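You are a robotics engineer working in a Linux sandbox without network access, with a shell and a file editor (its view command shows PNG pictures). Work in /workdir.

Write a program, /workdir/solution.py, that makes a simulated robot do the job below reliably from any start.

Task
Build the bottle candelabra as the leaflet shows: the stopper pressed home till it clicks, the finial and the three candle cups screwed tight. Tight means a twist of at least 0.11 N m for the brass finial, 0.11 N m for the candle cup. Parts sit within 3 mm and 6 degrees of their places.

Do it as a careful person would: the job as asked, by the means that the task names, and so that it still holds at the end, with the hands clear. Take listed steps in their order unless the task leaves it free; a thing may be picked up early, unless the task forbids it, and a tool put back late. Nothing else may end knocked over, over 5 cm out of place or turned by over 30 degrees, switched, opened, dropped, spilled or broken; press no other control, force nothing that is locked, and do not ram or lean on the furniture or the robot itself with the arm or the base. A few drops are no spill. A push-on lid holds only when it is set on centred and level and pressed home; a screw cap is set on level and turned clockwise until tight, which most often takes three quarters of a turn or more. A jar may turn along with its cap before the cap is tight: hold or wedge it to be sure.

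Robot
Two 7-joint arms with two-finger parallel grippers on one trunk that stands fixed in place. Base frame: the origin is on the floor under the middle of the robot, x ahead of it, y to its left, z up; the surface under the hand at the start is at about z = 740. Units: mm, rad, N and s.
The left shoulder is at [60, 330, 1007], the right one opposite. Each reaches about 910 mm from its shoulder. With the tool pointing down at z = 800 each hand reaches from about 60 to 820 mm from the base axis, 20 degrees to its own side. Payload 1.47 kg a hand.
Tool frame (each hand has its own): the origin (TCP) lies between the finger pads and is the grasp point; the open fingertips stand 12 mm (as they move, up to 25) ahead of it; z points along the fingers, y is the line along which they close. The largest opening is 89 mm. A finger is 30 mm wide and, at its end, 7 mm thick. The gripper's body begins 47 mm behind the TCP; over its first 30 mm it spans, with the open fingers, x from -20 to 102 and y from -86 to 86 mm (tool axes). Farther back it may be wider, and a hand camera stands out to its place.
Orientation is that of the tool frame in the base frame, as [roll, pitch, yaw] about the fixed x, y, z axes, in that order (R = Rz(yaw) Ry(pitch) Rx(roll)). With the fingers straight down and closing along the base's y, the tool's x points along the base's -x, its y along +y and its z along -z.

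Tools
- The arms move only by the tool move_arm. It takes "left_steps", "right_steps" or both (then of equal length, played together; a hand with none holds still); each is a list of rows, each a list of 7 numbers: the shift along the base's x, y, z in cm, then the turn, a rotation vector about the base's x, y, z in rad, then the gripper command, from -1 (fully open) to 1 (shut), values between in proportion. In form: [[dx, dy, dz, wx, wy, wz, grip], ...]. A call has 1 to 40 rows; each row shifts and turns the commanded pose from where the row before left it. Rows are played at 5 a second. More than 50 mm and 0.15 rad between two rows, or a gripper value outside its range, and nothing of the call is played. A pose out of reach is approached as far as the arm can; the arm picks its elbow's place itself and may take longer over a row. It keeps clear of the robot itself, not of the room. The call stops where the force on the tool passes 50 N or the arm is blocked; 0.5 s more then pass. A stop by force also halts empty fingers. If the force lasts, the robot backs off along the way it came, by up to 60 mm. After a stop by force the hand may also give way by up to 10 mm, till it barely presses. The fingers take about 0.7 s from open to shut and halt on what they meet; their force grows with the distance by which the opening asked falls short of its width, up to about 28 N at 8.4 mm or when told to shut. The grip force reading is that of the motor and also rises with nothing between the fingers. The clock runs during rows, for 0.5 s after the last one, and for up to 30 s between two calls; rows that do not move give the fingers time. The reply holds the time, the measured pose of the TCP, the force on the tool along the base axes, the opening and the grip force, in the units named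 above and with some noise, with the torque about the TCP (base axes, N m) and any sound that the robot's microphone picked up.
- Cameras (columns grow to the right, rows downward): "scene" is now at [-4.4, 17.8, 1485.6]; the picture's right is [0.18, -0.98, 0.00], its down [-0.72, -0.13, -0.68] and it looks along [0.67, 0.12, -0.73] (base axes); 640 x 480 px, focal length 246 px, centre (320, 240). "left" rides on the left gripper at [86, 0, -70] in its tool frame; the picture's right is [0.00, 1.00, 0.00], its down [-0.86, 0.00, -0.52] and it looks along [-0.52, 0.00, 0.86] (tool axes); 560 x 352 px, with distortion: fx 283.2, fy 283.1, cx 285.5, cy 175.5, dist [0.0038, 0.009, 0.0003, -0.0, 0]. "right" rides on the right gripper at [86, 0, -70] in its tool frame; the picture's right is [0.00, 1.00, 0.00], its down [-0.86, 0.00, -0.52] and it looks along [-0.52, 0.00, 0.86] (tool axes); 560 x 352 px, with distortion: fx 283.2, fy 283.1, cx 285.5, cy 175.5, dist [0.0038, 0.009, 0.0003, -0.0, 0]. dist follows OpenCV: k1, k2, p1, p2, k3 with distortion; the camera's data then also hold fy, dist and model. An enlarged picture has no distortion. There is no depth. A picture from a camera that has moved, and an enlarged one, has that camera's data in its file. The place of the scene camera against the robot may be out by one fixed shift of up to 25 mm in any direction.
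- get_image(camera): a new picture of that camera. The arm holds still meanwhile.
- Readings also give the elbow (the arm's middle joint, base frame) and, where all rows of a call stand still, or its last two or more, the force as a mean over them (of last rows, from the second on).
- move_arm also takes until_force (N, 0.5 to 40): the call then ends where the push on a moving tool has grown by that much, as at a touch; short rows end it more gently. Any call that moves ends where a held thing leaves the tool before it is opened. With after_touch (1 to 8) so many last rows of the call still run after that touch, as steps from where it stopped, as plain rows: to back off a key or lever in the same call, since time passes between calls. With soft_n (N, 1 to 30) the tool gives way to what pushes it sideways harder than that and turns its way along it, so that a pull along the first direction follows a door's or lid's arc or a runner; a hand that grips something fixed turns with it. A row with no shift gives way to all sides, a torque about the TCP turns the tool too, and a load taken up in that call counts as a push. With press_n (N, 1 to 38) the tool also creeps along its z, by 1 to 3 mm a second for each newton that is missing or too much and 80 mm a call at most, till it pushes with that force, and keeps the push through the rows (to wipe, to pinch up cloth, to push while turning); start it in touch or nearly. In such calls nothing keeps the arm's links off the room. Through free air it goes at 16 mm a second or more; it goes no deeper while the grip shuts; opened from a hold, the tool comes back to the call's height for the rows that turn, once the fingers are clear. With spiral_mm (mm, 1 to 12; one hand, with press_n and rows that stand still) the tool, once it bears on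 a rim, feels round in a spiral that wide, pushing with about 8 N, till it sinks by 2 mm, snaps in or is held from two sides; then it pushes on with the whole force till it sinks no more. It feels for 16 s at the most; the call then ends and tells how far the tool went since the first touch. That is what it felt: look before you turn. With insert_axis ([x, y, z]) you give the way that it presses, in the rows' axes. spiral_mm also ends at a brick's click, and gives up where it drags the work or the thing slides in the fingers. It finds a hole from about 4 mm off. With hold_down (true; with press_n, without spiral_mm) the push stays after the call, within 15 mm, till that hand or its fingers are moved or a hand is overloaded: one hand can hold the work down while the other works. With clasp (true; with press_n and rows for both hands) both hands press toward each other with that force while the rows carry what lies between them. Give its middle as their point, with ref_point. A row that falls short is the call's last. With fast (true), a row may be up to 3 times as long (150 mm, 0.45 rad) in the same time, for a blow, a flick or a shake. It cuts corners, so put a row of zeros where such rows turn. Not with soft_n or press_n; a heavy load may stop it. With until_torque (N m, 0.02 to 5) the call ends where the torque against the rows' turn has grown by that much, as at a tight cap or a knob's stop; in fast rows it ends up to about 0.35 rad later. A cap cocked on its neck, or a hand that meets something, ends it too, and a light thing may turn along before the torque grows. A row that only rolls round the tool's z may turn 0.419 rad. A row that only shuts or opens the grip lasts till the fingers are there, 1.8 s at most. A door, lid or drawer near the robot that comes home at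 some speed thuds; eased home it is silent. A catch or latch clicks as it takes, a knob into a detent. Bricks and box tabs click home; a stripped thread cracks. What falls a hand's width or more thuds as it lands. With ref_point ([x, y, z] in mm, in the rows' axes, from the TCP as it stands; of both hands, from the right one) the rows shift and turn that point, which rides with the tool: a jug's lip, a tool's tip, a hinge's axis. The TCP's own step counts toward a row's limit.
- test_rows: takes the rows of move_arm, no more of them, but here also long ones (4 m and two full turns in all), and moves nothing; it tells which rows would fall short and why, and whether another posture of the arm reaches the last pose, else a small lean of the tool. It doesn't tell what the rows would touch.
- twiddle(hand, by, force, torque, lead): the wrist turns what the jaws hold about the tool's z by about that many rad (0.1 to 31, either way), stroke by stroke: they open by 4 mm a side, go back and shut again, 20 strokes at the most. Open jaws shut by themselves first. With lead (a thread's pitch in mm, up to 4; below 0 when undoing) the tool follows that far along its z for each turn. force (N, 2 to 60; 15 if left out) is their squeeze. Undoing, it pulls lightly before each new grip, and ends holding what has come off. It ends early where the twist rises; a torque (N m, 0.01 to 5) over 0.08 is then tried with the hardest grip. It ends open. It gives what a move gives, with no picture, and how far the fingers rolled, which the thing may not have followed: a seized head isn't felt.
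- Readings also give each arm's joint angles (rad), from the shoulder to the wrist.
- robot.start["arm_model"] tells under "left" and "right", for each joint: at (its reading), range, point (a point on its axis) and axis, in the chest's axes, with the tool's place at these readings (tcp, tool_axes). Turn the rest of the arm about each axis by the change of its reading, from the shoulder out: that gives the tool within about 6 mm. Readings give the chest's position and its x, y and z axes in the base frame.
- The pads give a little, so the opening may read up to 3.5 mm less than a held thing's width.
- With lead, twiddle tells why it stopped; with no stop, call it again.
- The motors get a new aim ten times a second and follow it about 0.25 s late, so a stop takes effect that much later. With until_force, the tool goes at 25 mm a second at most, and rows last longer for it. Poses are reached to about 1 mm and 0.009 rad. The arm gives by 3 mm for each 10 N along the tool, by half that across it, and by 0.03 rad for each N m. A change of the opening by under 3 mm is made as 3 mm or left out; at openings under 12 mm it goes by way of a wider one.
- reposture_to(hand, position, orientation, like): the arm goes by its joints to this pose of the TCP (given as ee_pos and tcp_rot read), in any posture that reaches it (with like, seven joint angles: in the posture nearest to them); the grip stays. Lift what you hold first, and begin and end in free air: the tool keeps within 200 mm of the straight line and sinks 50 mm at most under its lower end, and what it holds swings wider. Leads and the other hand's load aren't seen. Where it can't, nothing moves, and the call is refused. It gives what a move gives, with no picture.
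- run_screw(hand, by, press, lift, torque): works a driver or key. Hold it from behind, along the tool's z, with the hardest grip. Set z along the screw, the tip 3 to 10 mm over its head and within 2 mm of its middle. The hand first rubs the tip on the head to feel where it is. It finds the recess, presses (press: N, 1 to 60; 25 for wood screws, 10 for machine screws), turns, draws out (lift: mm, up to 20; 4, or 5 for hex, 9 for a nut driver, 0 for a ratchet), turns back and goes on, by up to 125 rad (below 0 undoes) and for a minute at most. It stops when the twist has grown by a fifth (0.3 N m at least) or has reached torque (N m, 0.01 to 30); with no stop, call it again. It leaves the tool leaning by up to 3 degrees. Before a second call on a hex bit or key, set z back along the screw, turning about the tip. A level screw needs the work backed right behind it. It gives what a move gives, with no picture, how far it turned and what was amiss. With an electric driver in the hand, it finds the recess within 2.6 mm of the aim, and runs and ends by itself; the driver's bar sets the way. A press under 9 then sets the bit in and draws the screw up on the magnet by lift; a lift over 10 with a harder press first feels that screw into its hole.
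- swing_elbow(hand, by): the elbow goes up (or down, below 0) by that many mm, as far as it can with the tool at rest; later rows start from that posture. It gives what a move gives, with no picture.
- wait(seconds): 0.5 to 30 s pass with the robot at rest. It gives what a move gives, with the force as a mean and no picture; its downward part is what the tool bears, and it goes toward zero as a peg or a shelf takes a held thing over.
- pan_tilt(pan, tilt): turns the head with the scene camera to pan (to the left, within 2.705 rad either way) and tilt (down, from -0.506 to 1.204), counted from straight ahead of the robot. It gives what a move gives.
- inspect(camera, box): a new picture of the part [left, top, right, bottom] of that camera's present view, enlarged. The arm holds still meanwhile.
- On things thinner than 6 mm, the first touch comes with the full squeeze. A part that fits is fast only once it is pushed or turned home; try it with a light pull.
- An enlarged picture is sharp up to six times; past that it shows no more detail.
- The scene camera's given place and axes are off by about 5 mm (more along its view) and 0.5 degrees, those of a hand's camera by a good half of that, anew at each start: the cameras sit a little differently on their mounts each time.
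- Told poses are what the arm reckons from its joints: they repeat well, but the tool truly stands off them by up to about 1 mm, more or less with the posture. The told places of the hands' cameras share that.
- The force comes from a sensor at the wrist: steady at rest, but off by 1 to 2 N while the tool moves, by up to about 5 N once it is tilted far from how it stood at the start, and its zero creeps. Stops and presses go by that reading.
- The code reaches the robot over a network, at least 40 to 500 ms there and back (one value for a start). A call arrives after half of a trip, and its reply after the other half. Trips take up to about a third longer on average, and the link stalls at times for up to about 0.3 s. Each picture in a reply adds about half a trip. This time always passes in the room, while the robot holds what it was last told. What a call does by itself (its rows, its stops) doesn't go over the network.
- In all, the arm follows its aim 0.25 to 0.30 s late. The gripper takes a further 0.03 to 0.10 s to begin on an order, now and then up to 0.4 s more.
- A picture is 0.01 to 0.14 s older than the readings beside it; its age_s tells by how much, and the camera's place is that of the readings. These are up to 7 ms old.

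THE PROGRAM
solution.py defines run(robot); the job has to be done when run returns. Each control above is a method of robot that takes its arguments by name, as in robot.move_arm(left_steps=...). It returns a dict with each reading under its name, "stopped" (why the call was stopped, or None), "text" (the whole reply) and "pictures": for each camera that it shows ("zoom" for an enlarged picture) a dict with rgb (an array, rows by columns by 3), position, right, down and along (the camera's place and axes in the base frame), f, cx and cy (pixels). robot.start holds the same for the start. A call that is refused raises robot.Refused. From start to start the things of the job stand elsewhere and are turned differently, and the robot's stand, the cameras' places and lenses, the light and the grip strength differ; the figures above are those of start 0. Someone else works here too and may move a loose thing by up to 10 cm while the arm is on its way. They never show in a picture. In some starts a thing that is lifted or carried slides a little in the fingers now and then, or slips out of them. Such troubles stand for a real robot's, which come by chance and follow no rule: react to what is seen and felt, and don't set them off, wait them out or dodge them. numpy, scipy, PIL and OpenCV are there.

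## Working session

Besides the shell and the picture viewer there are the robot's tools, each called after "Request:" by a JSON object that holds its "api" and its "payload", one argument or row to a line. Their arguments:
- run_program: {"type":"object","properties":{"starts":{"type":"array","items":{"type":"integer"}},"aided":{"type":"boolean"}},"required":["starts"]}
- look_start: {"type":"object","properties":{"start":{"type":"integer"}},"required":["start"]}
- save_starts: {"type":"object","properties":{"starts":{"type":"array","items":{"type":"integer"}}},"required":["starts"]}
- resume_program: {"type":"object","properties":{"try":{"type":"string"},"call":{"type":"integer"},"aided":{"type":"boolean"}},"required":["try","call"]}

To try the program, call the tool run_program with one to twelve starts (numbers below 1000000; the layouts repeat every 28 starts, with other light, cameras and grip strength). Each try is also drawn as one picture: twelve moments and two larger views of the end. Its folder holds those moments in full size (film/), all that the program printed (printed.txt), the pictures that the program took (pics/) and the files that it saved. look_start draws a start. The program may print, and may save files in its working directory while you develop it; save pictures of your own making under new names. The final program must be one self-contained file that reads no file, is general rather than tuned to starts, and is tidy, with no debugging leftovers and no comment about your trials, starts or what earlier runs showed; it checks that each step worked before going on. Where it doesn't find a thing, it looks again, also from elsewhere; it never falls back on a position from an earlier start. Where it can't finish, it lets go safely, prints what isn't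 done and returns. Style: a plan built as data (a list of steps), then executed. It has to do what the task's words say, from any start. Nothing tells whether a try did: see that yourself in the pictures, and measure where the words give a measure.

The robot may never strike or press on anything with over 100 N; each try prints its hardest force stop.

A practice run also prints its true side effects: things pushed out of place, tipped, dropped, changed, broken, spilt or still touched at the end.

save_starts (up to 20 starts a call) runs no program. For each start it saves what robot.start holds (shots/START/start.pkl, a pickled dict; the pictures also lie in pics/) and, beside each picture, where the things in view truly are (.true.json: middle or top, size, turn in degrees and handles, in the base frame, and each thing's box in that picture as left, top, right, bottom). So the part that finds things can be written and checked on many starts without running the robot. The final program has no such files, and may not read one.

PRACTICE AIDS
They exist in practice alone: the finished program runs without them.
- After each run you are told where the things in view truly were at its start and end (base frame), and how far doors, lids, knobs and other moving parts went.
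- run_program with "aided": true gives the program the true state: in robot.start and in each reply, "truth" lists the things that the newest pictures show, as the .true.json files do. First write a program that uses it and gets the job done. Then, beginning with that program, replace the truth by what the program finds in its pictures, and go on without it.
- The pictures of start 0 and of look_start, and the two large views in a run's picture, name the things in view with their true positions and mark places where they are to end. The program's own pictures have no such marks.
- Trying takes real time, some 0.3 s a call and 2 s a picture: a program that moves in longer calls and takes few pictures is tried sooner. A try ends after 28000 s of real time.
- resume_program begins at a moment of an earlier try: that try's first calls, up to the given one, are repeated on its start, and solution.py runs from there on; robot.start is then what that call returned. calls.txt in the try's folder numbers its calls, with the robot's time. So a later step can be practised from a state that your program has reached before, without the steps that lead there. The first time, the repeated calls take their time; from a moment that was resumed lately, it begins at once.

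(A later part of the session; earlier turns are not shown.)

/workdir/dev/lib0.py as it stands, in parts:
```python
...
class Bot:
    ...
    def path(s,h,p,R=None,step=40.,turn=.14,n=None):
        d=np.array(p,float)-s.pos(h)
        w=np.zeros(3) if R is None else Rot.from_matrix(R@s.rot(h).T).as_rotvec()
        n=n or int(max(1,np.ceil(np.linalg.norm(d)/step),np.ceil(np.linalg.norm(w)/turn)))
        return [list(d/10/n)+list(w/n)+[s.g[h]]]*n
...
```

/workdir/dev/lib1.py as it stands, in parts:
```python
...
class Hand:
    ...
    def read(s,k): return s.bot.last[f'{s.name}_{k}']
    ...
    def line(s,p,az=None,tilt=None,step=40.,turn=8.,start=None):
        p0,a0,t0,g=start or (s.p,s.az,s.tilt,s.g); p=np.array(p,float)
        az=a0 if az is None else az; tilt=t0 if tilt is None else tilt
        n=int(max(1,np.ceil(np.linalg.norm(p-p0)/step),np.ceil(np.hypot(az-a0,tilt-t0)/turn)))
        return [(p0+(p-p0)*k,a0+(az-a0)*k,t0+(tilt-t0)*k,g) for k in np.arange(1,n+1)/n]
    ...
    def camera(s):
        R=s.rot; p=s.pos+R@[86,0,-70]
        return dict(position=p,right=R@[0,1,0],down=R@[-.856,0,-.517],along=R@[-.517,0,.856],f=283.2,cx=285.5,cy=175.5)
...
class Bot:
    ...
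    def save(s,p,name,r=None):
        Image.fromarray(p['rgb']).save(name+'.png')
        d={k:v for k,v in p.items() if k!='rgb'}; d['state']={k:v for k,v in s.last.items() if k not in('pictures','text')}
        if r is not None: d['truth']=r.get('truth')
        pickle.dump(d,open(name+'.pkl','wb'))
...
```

View /workdir/pics/m1.png

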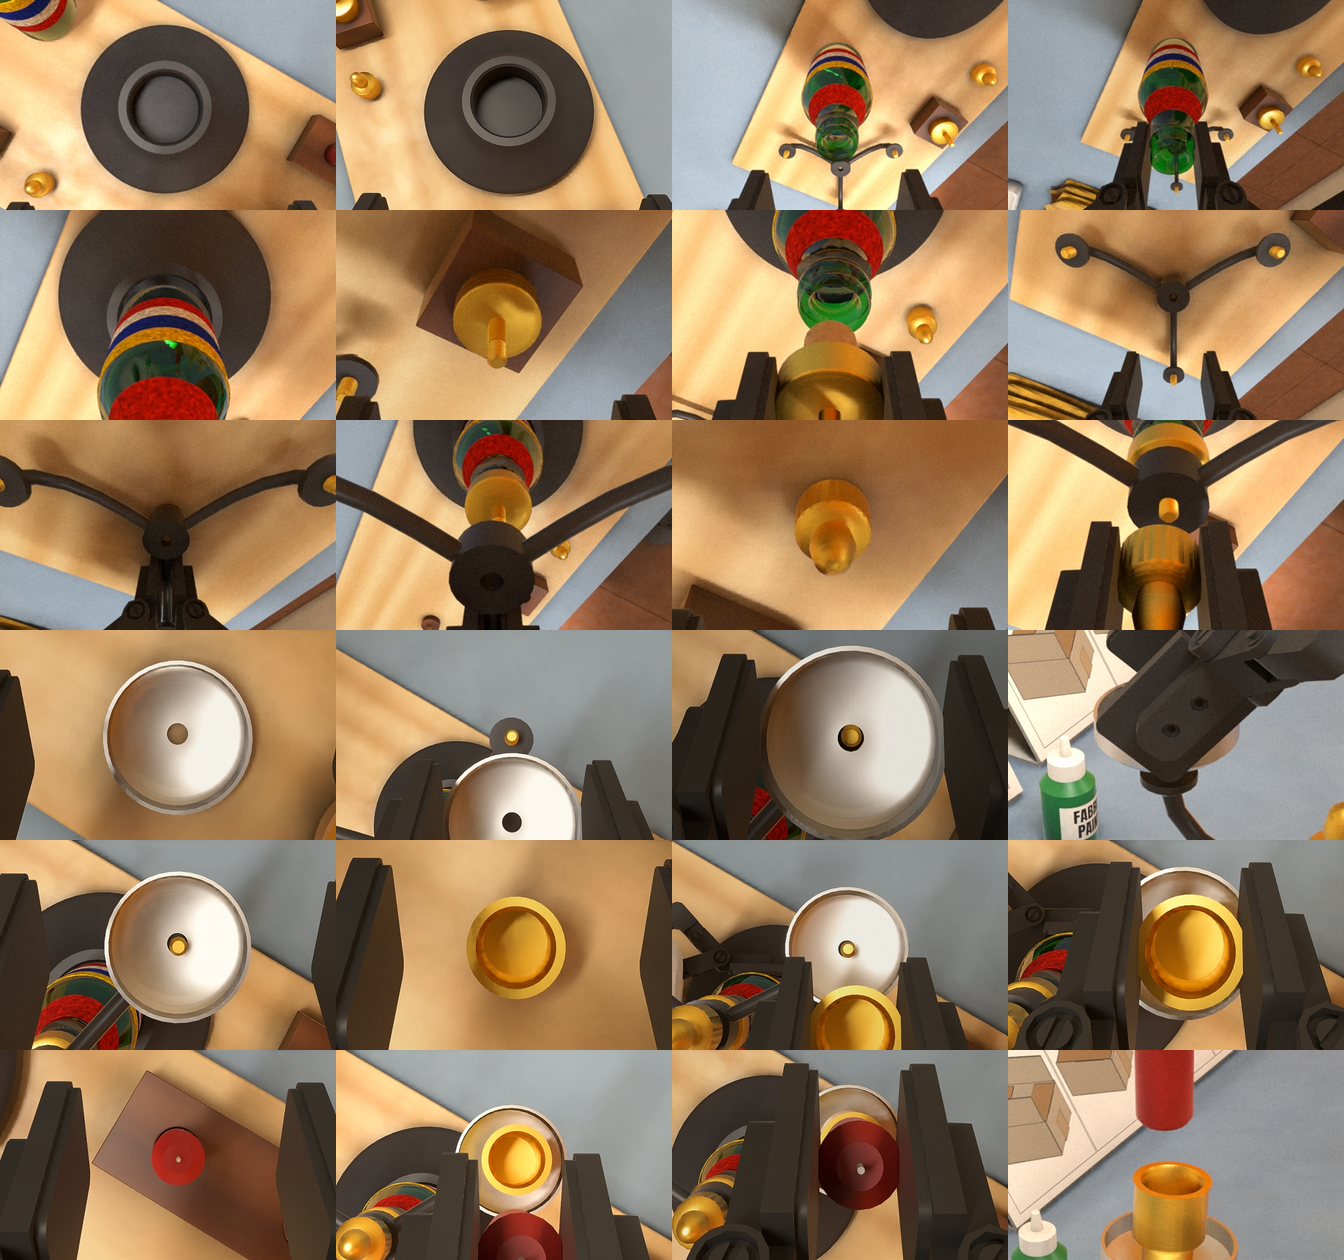

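```bash
cd /workdir; cat > dev/rect.py <<'EOF'
import pickle,numpy as np,cv2,sys
from PIL import Image,ImageDraw
def rect(path,c,z0,z1,half,S,u=None):
    d=pickle.load(open(path+'.pkl','rb')); im=np.array(Image.open(path+'.png'))
    o=np.array(d['position']); A=np.array([d['right'],d['down'],d['along']])
    v=np.array([c[0]-o[0],c[1]-o[1],0]); v/=np.linalg.norm(v); u=np.array([v[1],-v[0],0]) if u is None else u
    xs=np.arange(-half,half,1/S); zs=np.arange(z1,z0,-1/S)
    P=np.array([c[0],c[1],0])+xs[None,:,None]*u+zs[:,None,None]*np.array([0,0,1.])
    Y=(P-o)@A.T; m=(d['f']*Y[...,:2]/Y[...,2:]+[d['cx'],d['cy']]).astype(np.float32)
    I=Image.fromarray(cv2.remap(im,m[...,0],m[...,1],cv2.INTER_CUBIC)); D=ImageDraw.Draw(I,'RGBA')
    for x in range(-int(half)//5*5+5,int(half),5): D.line([( (x+half)*S,0),((x+half)*S,I.height)],fill=(0,255,255,60 if x else 140)); 
    for z in range(int(z0)//5*5+5,int(z1),5): D.line([(0,(z1-z)*S),(I.width,(z1-z)*S)],fill=(0,255,255,60)); D.text((0,(z1-z)*S),str(z),fill=(255,255,255,255))
    print(path,'cam',o,'elev',np.degrees(np.arctan2(o[2]-(z0+z1)/2,np.hypot(c[0]-o[0],c[1]-o[1]))).round(1),'dist',np.hypot(c[0]-o[0],c[1]-o[1]).round())
    return I
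if __name__=='__main__':
    r='runs/006_start1/'
    ims=[rect(r+'stopper',(575,205),765,815,22,9),rect(r+'finial',(570,135),742,792,18,9),rect(r+'cup',(647,-75),742,792,18,9),rect(r+'neck',(710,210),845,910,22,7),
         rect(r+'pan',(575,-65),740,772,28,9),rect(r+'bottle',(710,210),740,910,36,3.2),rect(r+'candle',(725,-80),770,830,15,7)]
    M=Image.new('RGB',(1360,1000)); x=0
    for i in ims[:4]: M.paste(i,(x,0)); x+=i.width
    x=0
    for i in ims[4:]: M.paste(i,(x,455)); x+=i.width
    M.paste(rect(r+'foot',(685,70),740,795,80,3.1),(0,760))
    M.paste(rect(r+'bracket',(645,315),745,805,45,4.5),(950,455))
    M.save('pics/m1.png')
EOF
python dev/rect.py
```

```text
runs/006_start1/stopper cam [424.3 170.4 789.9] elev -0.0 dist 155.0
runs/006_start1/finial cam [424.2 170.5 790. ] elev 8.7 dist 150.0
runs/006_start1/cup cam [ 424.4 -142.7  780.5] elev 3.3 dist 233.0
runs/006_start1/neck cam [423.9 210.1 866.4] elev -2.2 dist 286.0
runs/006_start1/pan cam [ 424.7 -142.7  780.3] elev 8.2 dist 169.0
runs/006_start1/bottle cam [423.6 209.8 866.1] elev 8.2 dist 286.0
runs/006_start1/candle cam [ 424.2 -142.8  780.5] elev -3.6 dist 307.0
runs/006_start1/foot cam [424.5  69.9 795.2] elev 6.1 dist 261.0
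runs/006_start1/bracket cam [423.2 314.8 791.1] elev 4.2 dist 222.0
```

View /workdir/pics/m1.png

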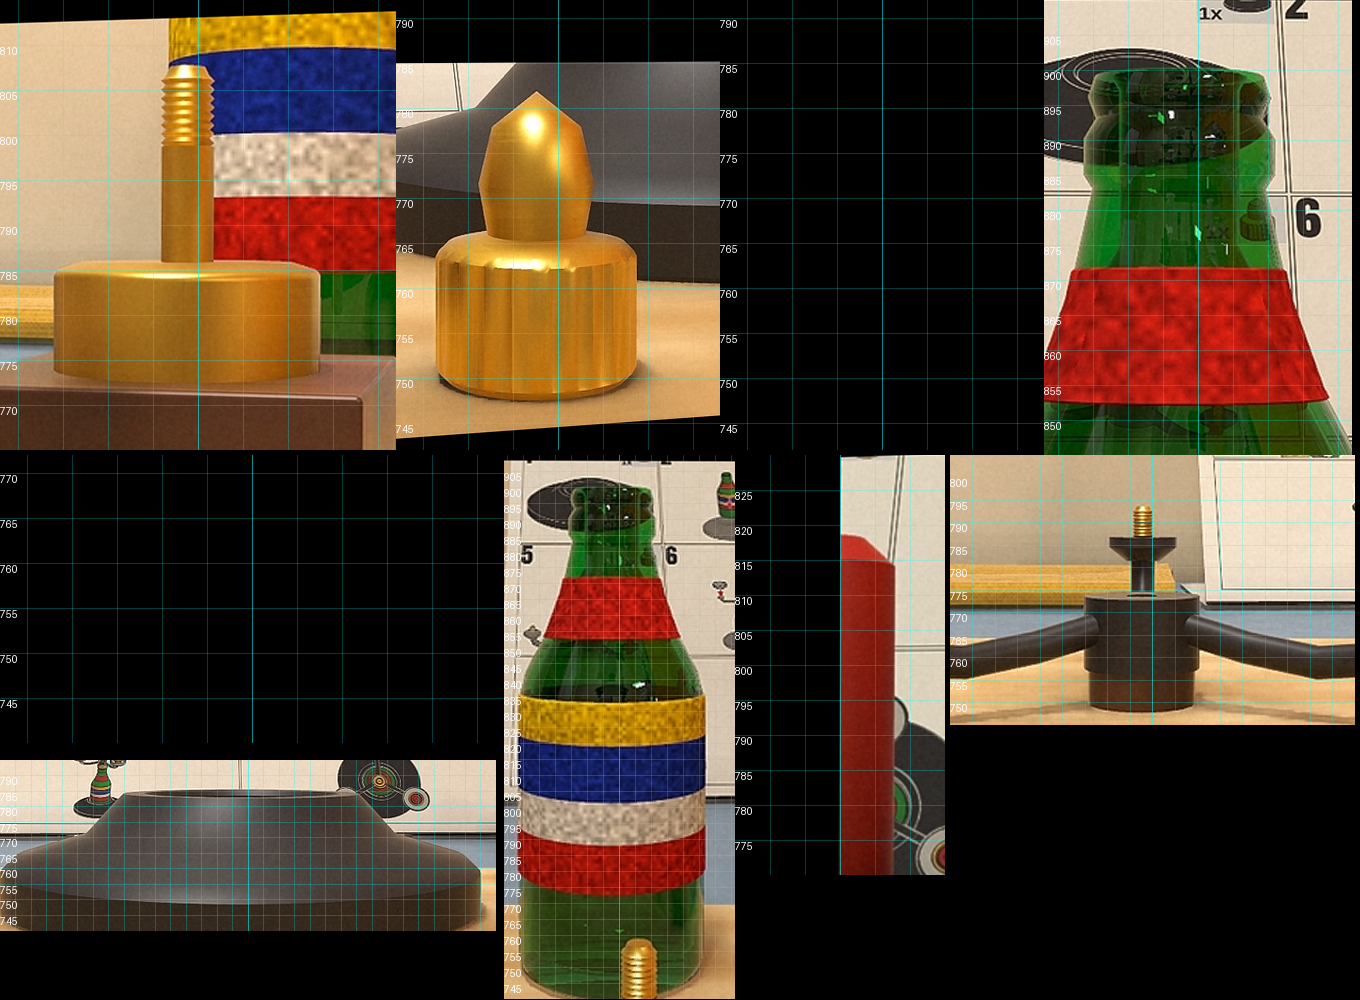

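```bash
cd /workdir; cat > /tmp/r2.py <<'EOF'
import sys; sys.path.insert(0,'/workdir/dev')
from rect import *
r='runs/006_start1/'
a=np.radians(120)
ims=[rect(r+'pan',(575,-143),742,768,28,9),rect(r+'cup',(647,-145),755,790,18,9),rect(r+'candle',(725,-145),795,830,14,9),rect('runs/020_start3/can0_obs',(751,35),955,1010,20,6)]
M=Image.new('RGB',(1360,700)); x=0
for i in ims: M.paste(i,(x,0)); x+=i.width
M.paste(rect(r+'bracket',(645+45*np.cos(a),315+45*np.sin(a)),748,800,45,7,np.array([np.cos(a),np.sin(a),0])),(0,335))
M.paste(rect('runs/015_start1/cup0',(757,67),945,1000,26,6.5),(640,335))
M.paste(rect('runs/020_start3/stopper_hover',(685,72),905,960,26,6.5),(1000,335))
M.save('pics/m1.png')
EOF
python /tmp/r2.py
```

```text
runs/006_start1/pan cam [ 424.7 -142.7  780.3] elev 9.6 dist 150.0
runs/006_start1/cup cam [ 424.4 -142.7  780.5] elev 2.1 dist 223.0
runs/006_start1/candle cam [ 424.2 -142.8  780.5] elev -6.1 dist 301.0
runs/020_start3/can0_obs cam [ 604.3  282.5 1166. ] elev 32.5 dist 288.0
runs/006_start1/bracket cam [423.2 314.8 791.1] elev 4.8 dist 203.0
runs/015_start1/cup0 cam [ 629.6  289.3 1115.2] elev 29.1 dist 256.0
runs/020_start3/stopper_hover cam [7.2860e+02 3.0000e-01 1.0413e+03] elev 52.4 dist 84.0
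```

View /workdir/pics/m1.png

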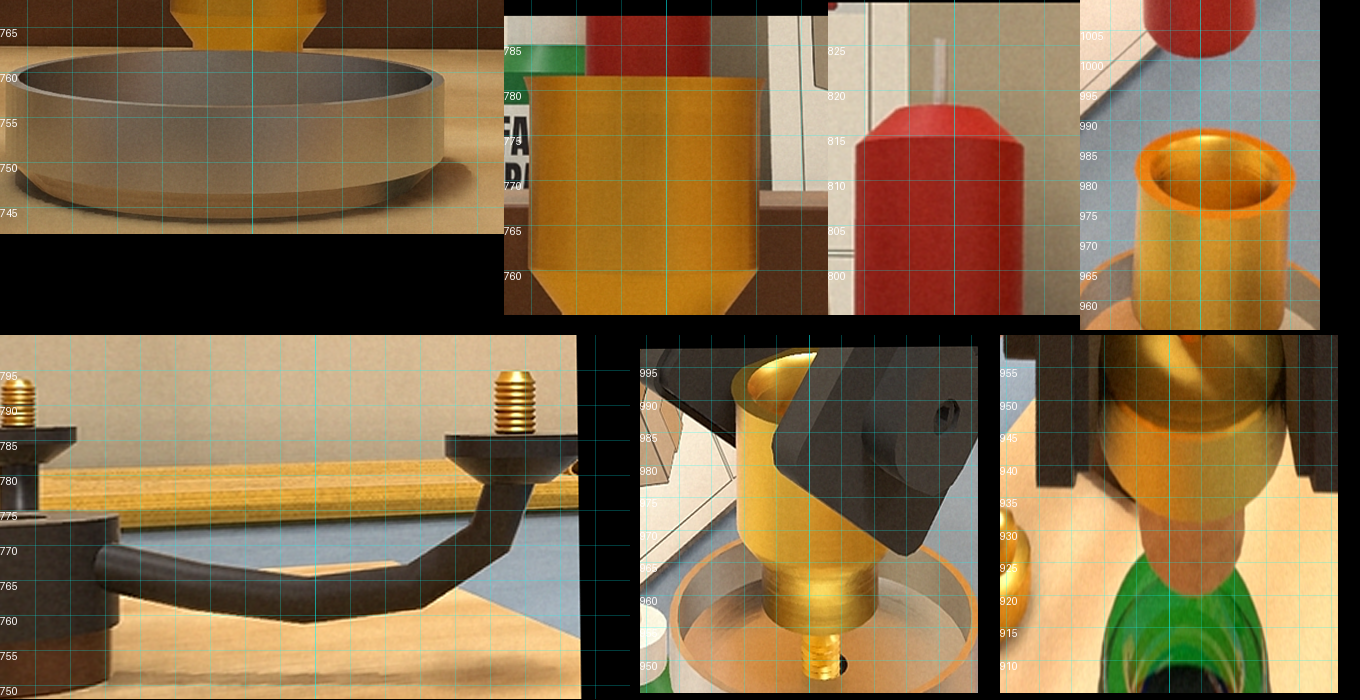

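```bash
mkdir -p /workdir/src; cd /workdir; cat > src/00_head.py <<'EOF'
"""Builds the bottle candelabra of the leaflet.

Every part is a turned body of known profile. It is found by laying that
profile's edges over a picture, first in a coarse search and then in a
least-squares fit. PLAN, at the end of the file, lists the steps.
Units are mm, degrees, N and N m unless a name says otherwise.
"""
from dataclasses import dataclass, field, replace

import cv2
import numpy as np
from scipy.spatial.transform import Rotation

UP = np.array([0.0, 0.0, 1.0])


def heading(azimuth):
    return np.array([np.cos(np.radians(azimuth)), np.sin(np.radians(azimuth)), 0.0])


def unit(v):
    return v / np.maximum(np.linalg.norm(v, axis=-1, keepdims=True), 1e-9)


def turn(axis, degrees):
    return Rotation.from_rotvec(np.radians(degrees) * unit(np.asarray(axis, float))).as_matrix()


def level(v):
    return np.array([v[0], v[1], 0.0])


def wrap(degrees, period=360.0):
    return (degrees + period / 2) % period - period / 2


EOF
cat > src/10_shapes.py <<'EOF'
# ---------------------------------------------------------------- the parts' shapes

class Shape:
    """A set of cone rings. A profile runs from the bottom, up the outside, to the inside.

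    Its points are (radius, height, drawn); drawn says whether the circle
    there shows as a line in a picture.
    """

    def __init__(self, *solids):
        rings, circles = [], []
        for profile, origin, axis in solids:
            frame = [*origin, *unit(np.asarray(axis, float))]
            for (r0, z0, _), (r1, z1, _) in zip(profile, profile[1:]):
                rings.append([*frame, r0, z0, r1, z1 if z1 != z0 else z0 + 0.02])
            for k, (r, z, drawn) in enumerate(profile):
                if drawn:
                    before = np.subtract((r, z), profile[max(k - 1, 0)][:2])
                    after = np.subtract(profile[min(k + 1, len(profile) - 1)][:2], (r, z))
                    along = unit(unit(before) + unit(after))
                    circles.append([*frame, r, z, along[1], -along[0]])
        self.rings, self.circles = np.array(rings), np.array(circles)
        ends = np.concatenate([self.rings[:, :3] + self.rings[:, 3:6] * self.rings[:, [k]] for k in (7, 9)])
        radii = np.concatenate([self.rings[:, 6], self.rings[:, 8]])
        self.height = float(ends[:, 2].max())
        self.radius = float((np.hypot(ends[:, 0], ends[:, 1]) + radii).max())

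    def outline(self, eye, spacing):
        """Points, tangents and outward normals of the lines that an eye may see."""
        points, tangents, normals = [], [], []
        for *frame, r, z, nr, nz in self.circles:
            origin, axis = np.array(frame[:3]), np.array(frame[3:])
            u = unit(np.cross(axis, [0.6, 0.8, 0.0]))
            angles = np.linspace(0, 2 * np.pi, max(10, int(2 * np.pi * r / spacing)), endpoint=False)[:, None]
            out = np.cos(angles) * u + np.sin(angles) * np.cross(axis, u)
            points.append(origin + z * axis + r * out)
            tangents.append(np.cross(axis, out))
            normals.append(nr * out + nz * axis)
        for *frame, r0, z0, r1, z1 in self.rings:
            origin, axis = np.array(frame[:3]), np.array(frame[3:])
            length = np.hypot(r1 - r0, z1 - z0)
            nr, nz = (z1 - z0) / length, (r0 - r1) / length
            height = (eye - origin) @ axis
            aside = eye - origin - height * axis
            if nr < 0.05:
                continue
            cosine = (r0 - nz * (height - z0) / nr) / max(np.linalg.norm(aside), 1e-6)
            if abs(cosine) >= 1:
                continue
            seen = length * np.linalg.norm(np.cross(axis, unit(eye - origin)))
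            count = max(1, round(seen / spacing))
            share = (np.arange(count)[:, None] + 0.5) / count
            for side in (-1, 1):
                out = cosine * unit(aside) + side * np.sqrt(1 - cosine ** 2) * np.cross(axis, unit(aside))
                along = (r1 - r0) * out + (z1 - z0) * axis
                points.append(origin + z0 * axis + r0 * out + share * along)
                tangents.append(np.tile(along / length, (count, 1)))
                normals.append(np.tile(nr * out + nz * axis, (count, 1)))
        return np.concatenate(points), np.concatenate(tangents), np.concatenate(normals)

    def hides(self, points, eye):
        """For each point: does the shape lie between it and the eye?"""
        origin, axis = self.rings[:, :3], self.rings[:, 3:6]
        r0, z0, r1, z1 = self.rings[:, 6:].T
        slope = (r1 - r0) / (z1 - z0)
        ray = unit(eye - points)
        start = points[:, None] - origin
        z, dz = (start * axis).sum(2), ray @ axis.T
        r, dr = r0 + slope * (z - z0), slope * dz
        a = 1 - dz ** 2 - dr ** 2
        b = (start * ray[:, None]).sum(2) - z * dz - r * dr
        root = b ** 2 - a * ((start ** 2).sum(2) - z ** 2 - r ** 2)
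        hit = np.zeros(root.shape, bool)
        for sign in (-1, 1):
            t = (-b + sign * np.sqrt(np.maximum(root, 0))) / np.where(a == 0, 1e-12, a)
            share = (z + t * dz - z0) / (z1 - z0)
            hit |= (root > 0) & (t > 0.1) & (share >= 0) & (share <= 1)
        return hit.any(1)


def lathe(*profile, at=(0, 0, 0), axis=(0, 0, 1)):
    return profile, at, axis


EOF
cat > src/20_vision.py <<'EOF'
# ---------------------------------------------------------------- seeing

@dataclass
class Body:
    """A shape at a place: p is the middle of its bottom, R its axes."""
    shape: Shape
    p: np.ndarray
    R: np.ndarray = field(default_factory=lambda: np.eye(3))
    match: float = 0.0

    @property
    def axis(self):
        return self.R[:, 2]

    @property
    def lean(self):
        return float(np.degrees(np.arccos(np.clip(self.R[2, 2], -1, 1))))

    @property
    def yaw(self):
        return float(np.degrees(np.arctan2(self.R[1, 0], self.R[0, 0])))

    @property
    def middle(self):
        return self.at(self.shape.height / 2)

    def at(self, height):
        return self.p + height * self.axis

    def hides(self, points, eye):
        return self.shape.hides((points - self.p) @ self.R, (eye - self.p) @ self.R)


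@dataclass
class Block:
    """A box from low to high in the frame (p, R): a stand-in for a finger."""
    p: np.ndarray
    R: np.ndarray
    low: tuple
    high: tuple

    def hides(self, points, eye):
        start = (points - self.p) @ self.R
        ray = (eye - points) @ self.R + 1e-9
        a, b = (self.low - start) / ray, (self.high - start) / ray
        return np.maximum(np.minimum(a, b).max(1), 0) < np.minimum(np.maximum(a, b).min(1), 1)


class View:
    """One undistorted picture. mount corrects the told place of its camera (shift, turn in rad)."""

    def __init__(self, picture, mount, screens=()):
        self.rgb = np.asarray(picture["rgb"], np.float32)
        self.smooth = cv2.GaussianBlur(self.rgb, (0, 0), 0.8)
        self.f, self.centre = float(picture["f"]), np.array([picture["cx"], picture["cy"]]) - 0.5
        u, _, vt = np.linalg.svd(np.array([picture["right"], picture["down"], picture["along"]], float))
        self.told = np.array(picture["position"], float), u @ vt
        self.screens = list(screens)
        self.correct(mount)

    def correct(self, mount):
        eye, axes = self.told
        self.eye = eye + mount[:3] @ axes
        self.axes = Rotation.from_rotvec(mount[3:]).as_matrix().T @ axes

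    def project(self, points):
        local = (points - self.eye) @ self.axes.T
        return self.centre + self.f * local[..., :2] / np.maximum(local[..., 2:], 1.0)

    def inside(self, pixels, margin=0):
        rows, columns = self.rgb.shape[:2]
        return ((pixels >= margin) & (pixels <= np.array([columns, rows]) - 1 - margin)).all(-1)

    def pixel_size(self, point):
        return max(float((point - self.eye) @ self.axes[2]), 1.0) / self.f

    def lines(self, body, others=(), spacing=4.0):
        """The body's visible edge points (in its own frame) and their normals in the picture."""
        own, tangents, normals = body.shape.outline((self.eye - body.p) @ body.R,
                                                    spacing * self.pixel_size(body.middle))
        points = body.p + own @ body.R.T
        pixels = self.project(points)
        keep = np.flatnonzero(self.inside(pixels, 3))
        lifted = points + 0.25 * normals @ body.R.T
        for screen in (body, *others, *self.screens):
            keep = keep[~screen.hides(lifted[keep], self.eye)]
        along = unit(self.project(points[keep] + 0.1 * tangents[keep] @ body.R.T) - pixels[keep])
        return own[keep], along[:, ::-1] * [1, -1]

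    def edge_offsets(self, pixels, normals, reach):
        """How far along each normal the best edge within reach lies, and how clear it is (0 to 1)."""
        steps = np.arange(-reach - 1, reach + 1.01, 0.5)
        line = pixels[:, None] + steps[:, None] * normals[:, None]
        along = normals[:, None, ::-1] * [1, -1]
        colour = sum(sample(self.smooth, line + k * along) for k in (-1.5, 0, 1.5)) / 3
        slope = np.linalg.norm(colour[:, 2:] - colour[:, :-2], axis=2)
        left, middle, right = slope[:, :-2], slope[:, 1:-1], slope[:, 2:]
        clear = ((middle > left) & (middle >= right)) * middle ** 2 / (middle ** 2 + FAINT_EDGE ** 2)
        merit = clear * middle ** 0.3 * np.exp(-0.5 * (steps[2:-2] / (0.7 * reach)) ** 2)
        best = np.arange(len(pixels)), merit.argmax(1)
        bend = np.minimum(left[best] - 2 * middle[best] + right[best], -1e-6)
        shift = np.clip(0.25 * (left[best] - right[best]) / bend, -0.25, 0.25)
        return steps[2:-2][best[1]] + shift, clear[best]


FAINT_EDGE = 4.0


def sample(image, pixels):
    pixels = pixels.astype(np.float32)
    return cv2.remap(image, pixels[..., 0], pixels[..., 1], cv2.INTER_LINEAR, borderMode=cv2.BORDER_REPLICATE)


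def cross_matrices(v):
    return np.cross(np.eye(3), v[:, None])


def edge_equations(view, body, others, reach):
    """Weighted linear equations in the body's shift and turn, and in those of the camera."""
    own, normals = view.lines(body, others)
    if len(own) < 8:
        return None
    arms = own @ body.R.T
    local = (body.p + arms - view.eye) @ view.axes.T
    offsets, clear = view.edge_offsets(view.project(body.p + arms), normals, reach)
    grad = np.c_[normals, -(normals * local[:, :2]).sum(1) / local[:, 2]] * view.f / local[:, 2:]
    by_shift = grad @ view.axes
    by_body = np.c_[by_shift, np.cross(arms, by_shift)]
    by_camera = -np.c_[grad, np.cross(local, grad)]
    noise = np.hypot(0.4, 0.08 / view.pixel_size(body.middle)) * np.sqrt(max(len(own), 20) / 20)
    return by_body, by_camera, offsets, clear, noise


def fit(loose, views, fixed=(), mount=None, reaches=(5, 4, 3, 2.5, 2, 2)):
    """Moves the bodies till their edges lie on those of the views.

    loose lists (body, slack): how far it may be off sideways, in height, in lean and in yaw.
    With mount, that correction of the views' camera is fitted too, in place.
    Each body's match becomes the share of its edges that were found.
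    """
    bodies = [body for body, _ in loose]
    slack = [[s, s, h, np.radians(lean), np.radians(lean), np.radians(yaw)] for _, (s, h, lean, yaw) in loose]
    spread = np.concatenate([np.ravel(slack), np.full(3 * len(views), ARM_ERROR if len(views) > 1 else 1e-3),
                             MOUNT_ERROR if mount is not None else np.full(6, 1e-6)])
    moved = np.zeros(len(spread))
    first_view = 6 * len(bodies)
    for reach in reaches:
        matrix, target, weight, scale, owner = [], [], [], [], []
        for v, view in enumerate(views):
            for b, body in enumerate(bodies):
                found = edge_equations(view, body, [o for o in (*bodies, *fixed) if o is not body], reach)
                if found is None:
                    continue
                by_body, by_camera, offsets, clear, noise = found
                rows = np.zeros((len(offsets), len(spread)))
                rows[:, 6 * b:6 * b + 6] = by_body
                rows[:, first_view + 3 * v:first_view + 3 * v + 3] = by_camera[:, :3]
                rows[:, -6:] = by_camera
                matrix.append(rows), target.append(offsets), weight.append(clear)
                scale.append(np.full(len(offsets), noise)), owner.append(np.full(len(offsets), b))
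        if not matrix:
            for body in bodies:
                body.match = 0.0
            return
        matrix, target, weight, scale, owner = map(np.concatenate, (matrix, target, weight, scale, owner))
        step = np.zeros(len(spread))
        for width in (0.6 * reach, 0.4 * reach, 0.3 * reach):
            w = weight / (1 + ((target - matrix @ step) / width) ** 2) ** 2 / scale ** 2
            step = np.linalg.solve(matrix.T * w @ matrix + np.diag(spread ** -2.0),
                                   matrix.T * w @ target - moved / spread ** 2)
        moved += step
        hits = (np.abs(target - matrix @ step) < 1.0) & (weight > 0.4)
        for b, body in enumerate(bodies):
            body.p = body.p + step[6 * b:6 * b + 3]
            body.R = Rotation.from_rotvec(step[6 * b + 3:6 * b + 6]).as_matrix() @ body.R
            body.match = float(hits[owner == b].sum() / max((owner == b).sum(), 25))
        for v, view in enumerate(views):
            shift = step[-6:-3] + step[first_view + 3 * v:first_view + 3 * v + 3]
            view.eye = view.eye + shift @ view.axes
            view.axes = Rotation.from_rotvec(step[-3:]).as_matrix().T @ view.axes
    if mount is not None:
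        mount += moved[-6:]


ARM_ERROR = 0.35
MOUNT_ERROR = np.array([3.0, 3.0, 4.0, 0.006, 0.006, 0.006])


EOF
cat > dev/vis.py <<'EOF'
import sys,pickle,glob,os,numpy as np,cv2
from PIL import Image,ImageDraw
np.set_printoptions(precision=2,suppress=True,linewidth=200)
def build(parts=None):
    fs=sorted(glob.glob('/workdir/src/*.py'))
    return ''.join(open(f).read() for f in fs if parts is None or int(os.path.basename(f)[:2])<parts)
exec(compile(build(30),'src','exec'),globals())
def load(path):
    d=pickle.load(open(path+'.pkl','rb')); d['rgb']=np.array(Image.open(path+'.png').convert('RGB')); return d
def draw(view,bodies,fixed=(),S=1,crop=None,reach=2):
    I=Image.fromarray(view.rgb.astype(np.uint8)).resize((int(view.rgb.shape[1]*S),int(view.rgb.shape[0]*S)),Image.BICUBIC); D=ImageDraw.Draw(I); allp=[]
    for b in bodies:
        own,n=view.lines(b,[o for o in (*bodies,*fixed) if o is not b])
        if not len(own): continue
        px=view.project(b.p+own@b.R.T); off,cl=view.edge_offsets(px,n,reach); allp.append(px)
        for p,o,c in zip((px+.5)*S-.5,off,cl):
            D.rectangle([p[0]-.3,p[1]-.3,p[0]+.3,p[1]+.3],fill=(0,255,255) if abs(o)<1 and c>.4 else (255,0,255))
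    if crop and allp:
        a=np.concatenate(allp)*S; c=(a.min(0)+a.max(0))/2; I=I.crop((int(c[0]-crop[0]/2),int(c[1]-crop[1]/2),int(c[0]+crop[0]/2),int(c[1]+crop[1]/2)))
    return I
def sheet(ims,cols,out):
    w=max(i.width for i in ims); h=max(i.height for i in ims)
    M=Image.new('RGB',(w*cols,h*((len(ims)+cols-1)//cols)))
    for k,i in enumerate(ims): M.paste(i,(w*(k%cols),h*(k//cols)))
    M.save(out)
EOF
python - <<'EOF'
import pickle
for n in ('runs/020_start3/cal_left0','runs/020_start3/cup0_pre0','runs/017_start3/sz1','runs/017_start3/l0'):
    d=pickle.load(open('/workdir/'+n+'.pkl','rb')); print({k:v for k,v in d.items() if k not in('state','truth')})
print(d['state'].keys())
EOF
```

```text
{'position': array([ 666.1,   59.7, 1034.4]), 'right': array([ 0.5018, -0.8649, -0.0021]), 'down': array([-0.8648, -0.5018,  0.0185]), 'along': array([-0.017 , -0.0074, -0.9999]), 'f': 512.8, 'cx': 278.1, 'cy': 227.6, 'age_s': 0.044}
{'position': array([657.2, -70.7, 953.8]), 'right': array([ 5.030e-01, -8.642e-01,  2.000e-04]), 'down': array([-0.8482, -0.4936, -0.1921]), 'along': array([ 0.1662,  0.0966, -0.9814]), 'f': 1004.7, 'cx': 286.0, 'cy': -89.4, 'age_s': 0.049}
{'position': array([-4.2000e+00,  2.0000e-01,  1.4835e+03]), 'right': array([ 0.0024, -1.    ,  0.    ]), 'down': array([-0.744 , -0.0018, -0.6682]), 'along': array([ 0.6682,  0.0016, -0.744 ]), 'f': 1357.3, 'cx': 414.8, 'cy': 244.8, 'age_s': 0.049}
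{'position': array([ 517.7,  231.1, 1139.8]), 'right': array([ 9.0e-04, -1.0e+00, -1.9e-03]), 'down': array([-9.817e-01, -6.000e-04, -1.907e-01]), 'along': array([ 0.1907,  0.002 , -0.9817]), 'f': 283.2, 'cx': 285.5, 'cy': 175.5, 'fy': 283.1, 'dist': array([ 0.0038,  0.009 ,  0.0003, -0.    ,  0.    ]), 'model': 'radial', 'age_s': 0.042}
dict_keys(['stopped', 'time', 'left_ee_pos', 'left_tcp_rot', 'left_ft_force', 'left_torque', 'left_width', 'left_gripper_force', 'left_joint angles', 'left_elbow', 'right_ee_pos', 'right_tcp_rot', 'right_ft_force', 'right_torque', 'right_width', 'right_gripper_force', 'right_joint angles', 'right_elbow', "right joints allow a turn about the tool's z of", 'chest position', 'chest axes', 'head pan, tilt', 'truth'])
```

```bash
cd /workdir; ls; ls src dev runs; cat src/00_head.py src/10_shapes.py
```

```text
dev
pics
runs
shots
show_truth.py
solution.py
src
start0
dev:
cond.py
e1.py
e10.py
e11.py
e12.py
e13.py
e14.py
e15.py
e2.py
e3.py
e4.py
e5.py
e6.py
e7.py
e8.py
e9.py
kin.py
lib0.py
lib1.py
mock0.py
montage.py
rect.py
slides.py
vis.py

runs:
002_start1
004_start1
005_start1
006_start1
007_start1
008_start1
009_start1
010_start1
011_start1
012_start1
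013_start1
014_start1
015_start1
016_start1
017_start0
017_start2
017_start3
017_start4
017_start5
017_start6
018_start2
018_start3
018_start4
018_start5
019_start2
019_start3
019_start4
019_start5
020_start2
020_start3
020_start4
020_start5
021_start10
021_start11
021_start12
021_start5
021_start6
021_start7
021_start8
021_start9

src:
00_head.py
10_shapes.py
20_vision.py
"""Builds the bottle candelabra of the leaflet.

Every part is a turned body of known profile. It is found by laying that
profile's edges over a picture, first in a coarse search and then in a
least-squares fit. PLAN, at the end of the file, lists the steps.
Units are mm, degrees, N and N m unless a name says otherwise.
"""
from dataclasses import dataclass, field, replace

import cv2
import numpy as np
from scipy.spatial.transform import Rotation

UP = np.array([0.0, 0.0, 1.0])


def heading(azimuth):
    return np.array([np.cos(np.radians(azimuth)), np.sin(np.radians(azimuth)), 0.0])


def unit(v):
    return v / np.maximum(np.linalg.norm(v, axis=-1, keepdims=True), 1e-9)


def turn(axis, degrees):
    return Rotation.from_rotvec(np.radians(degrees) * unit(np.asarray(axis, float))).as_matrix()


def level(v):
    return np.array([v[0], v[1], 0.0])


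def wrap(degrees, period=360.0):
    return (degrees + period / 2) % period - period / 2


# ---------------------------------------------------------------- the parts' shapes

class Shape:
    """A set of cone rings. A profile runs from the bottom, up the outside, to the inside.

    Its points are (radius, height, drawn); drawn says whether the circle
    there shows as a line in a picture.
    """

    def __init__(self, *solids):
        rings, circles = [], []
        for profile, origin, axis in solids:
            frame = [*origin, *unit(np.asarray(axis, float))]
            for (r0, z0, _), (r1, z1, _) in zip(profile, profile[1:]):
                rings.append([*frame, r0, z0, r1, z1 if z1 != z0 else z0 + 0.02])
            for k, (r, z, drawn) in enumerate(profile):
                if drawn:
                    before = np.subtract((r, z), profile[max(k - 1, 0)][:2])
                    after = np.subtract(profile[min(k + 1, len(profile) - 1)][:2], (r, z))
                    along = unit(unit(before) + unit(after))
                    circles.append([*frame, r, z, along[1], -along[0]])
        self.rings, self.circles = np.array(rings), np.array(circles)
        ends = np.concatenate([self.rings[:, :3] + self.rings[:, 3:6] * self.rings[:, [k]] for k in (7, 9)])
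        radii = np.concatenate([self.rings[:, 6], self.rings[:, 8]])
        self.height = float(ends[:, 2].max())
        self.radius = float((np.hypot(ends[:, 0], ends[:, 1]) + radii).max())

    def outline(self, eye, spacing):
        """Points, tangents and outward normals of the lines that an eye may see."""
        points, tangents, normals = [], [], []
        for *frame, r, z, nr, nz in self.circles:
            origin, axis = np.array(frame[:3]), np.array(frame[3:])
            u = unit(np.cross(axis, [0.6, 0.8, 0.0]))
            angles = np.linspace(0, 2 * np.pi, max(10, int(2 * np.pi * r / spacing)), endpoint=False)[:, None]
            out = np.cos(angles) * u + np.sin(angles) * np.cross(axis, u)
            points.append(origin + z * axis + r * out)
            tangents.append(np.cross(axis, out))
            normals.append(nr * out + nz * axis)
        for *frame, r0, z0, r1, z1 in self.rings:
            origin, axis = np.array(frame[:3]), np.array(frame[3:])
            length = np.hypot(r1 - r0, z1 - z0)
            nr, nz = (z1 - z0) / length, (r0 - r1) / length
            height = (eye - origin) @ axis
            aside = eye - origin - height * axis
            if nr < 0.05:
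                continue
            cosine = (r0 - nz * (height - z0) / nr) / max(np.linalg.norm(aside), 1e-6)
            if abs(cosine) >= 1:
                continue
            seen = length * np.linalg.norm(np.cross(axis, unit(eye - origin)))
            count = max(1, round(seen / spacing))
            share = (np.arange(count)[:, None] + 0.5) / count
            for side in (-1, 1):
                out = cosine * unit(aside) + side * np.sqrt(1 - cosine ** 2) * np.cross(axis, unit(aside))
                along = (r1 - r0) * out + (z1 - z0) * axis
                points.append(origin + z0 * axis + r0 * out + share * along)
                tangents.append(np.tile(along / length, (count, 1)))
                normals.append(np.tile(nr * out + nz * axis, (count, 1)))
        return np.concatenate(points), np.concatenate(tangents), np.concatenate(normals)

    def hides(self, points, eye):
        """For each point: does the shape lie between it and the eye?"""
        origin, axis = self.rings[:, :3], self.rings[:, 3:6]
        r0, z0, r1, z1 = self.rings[:, 6:].T
        slope = (r1 - r0) / (z1 - z0)
        ray = unit(eye - points)
        start = points[:, None] - origin
        z, dz = (start * axis).sum(2), ray @ axis.T
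        r, dr = r0 + slope * (z - z0), slope * dz
        a = 1 - dz ** 2 - dr ** 2
        b = (start * ray[:, None]).sum(2) - z * dz - r * dr
        root = b ** 2 - a * ((start ** 2).sum(2) - z ** 2 - r ** 2)
        hit = np.zeros(root.shape, bool)
        for sign in (-1, 1):
            t = (-b + sign * np.sqrt(np.maximum(root, 0))) / np.where(a == 0, 1e-12, a)
            share = (z + t * dz - z0) / (z1 - z0)
            hit |= (root > 0) & (t > 0.1) & (share >= 0) & (share <= 1)
        return hit.any(1)


def lathe(*profile, at=(0, 0, 0), axis=(0, 0, 1)):
    return profile, at, axis
```

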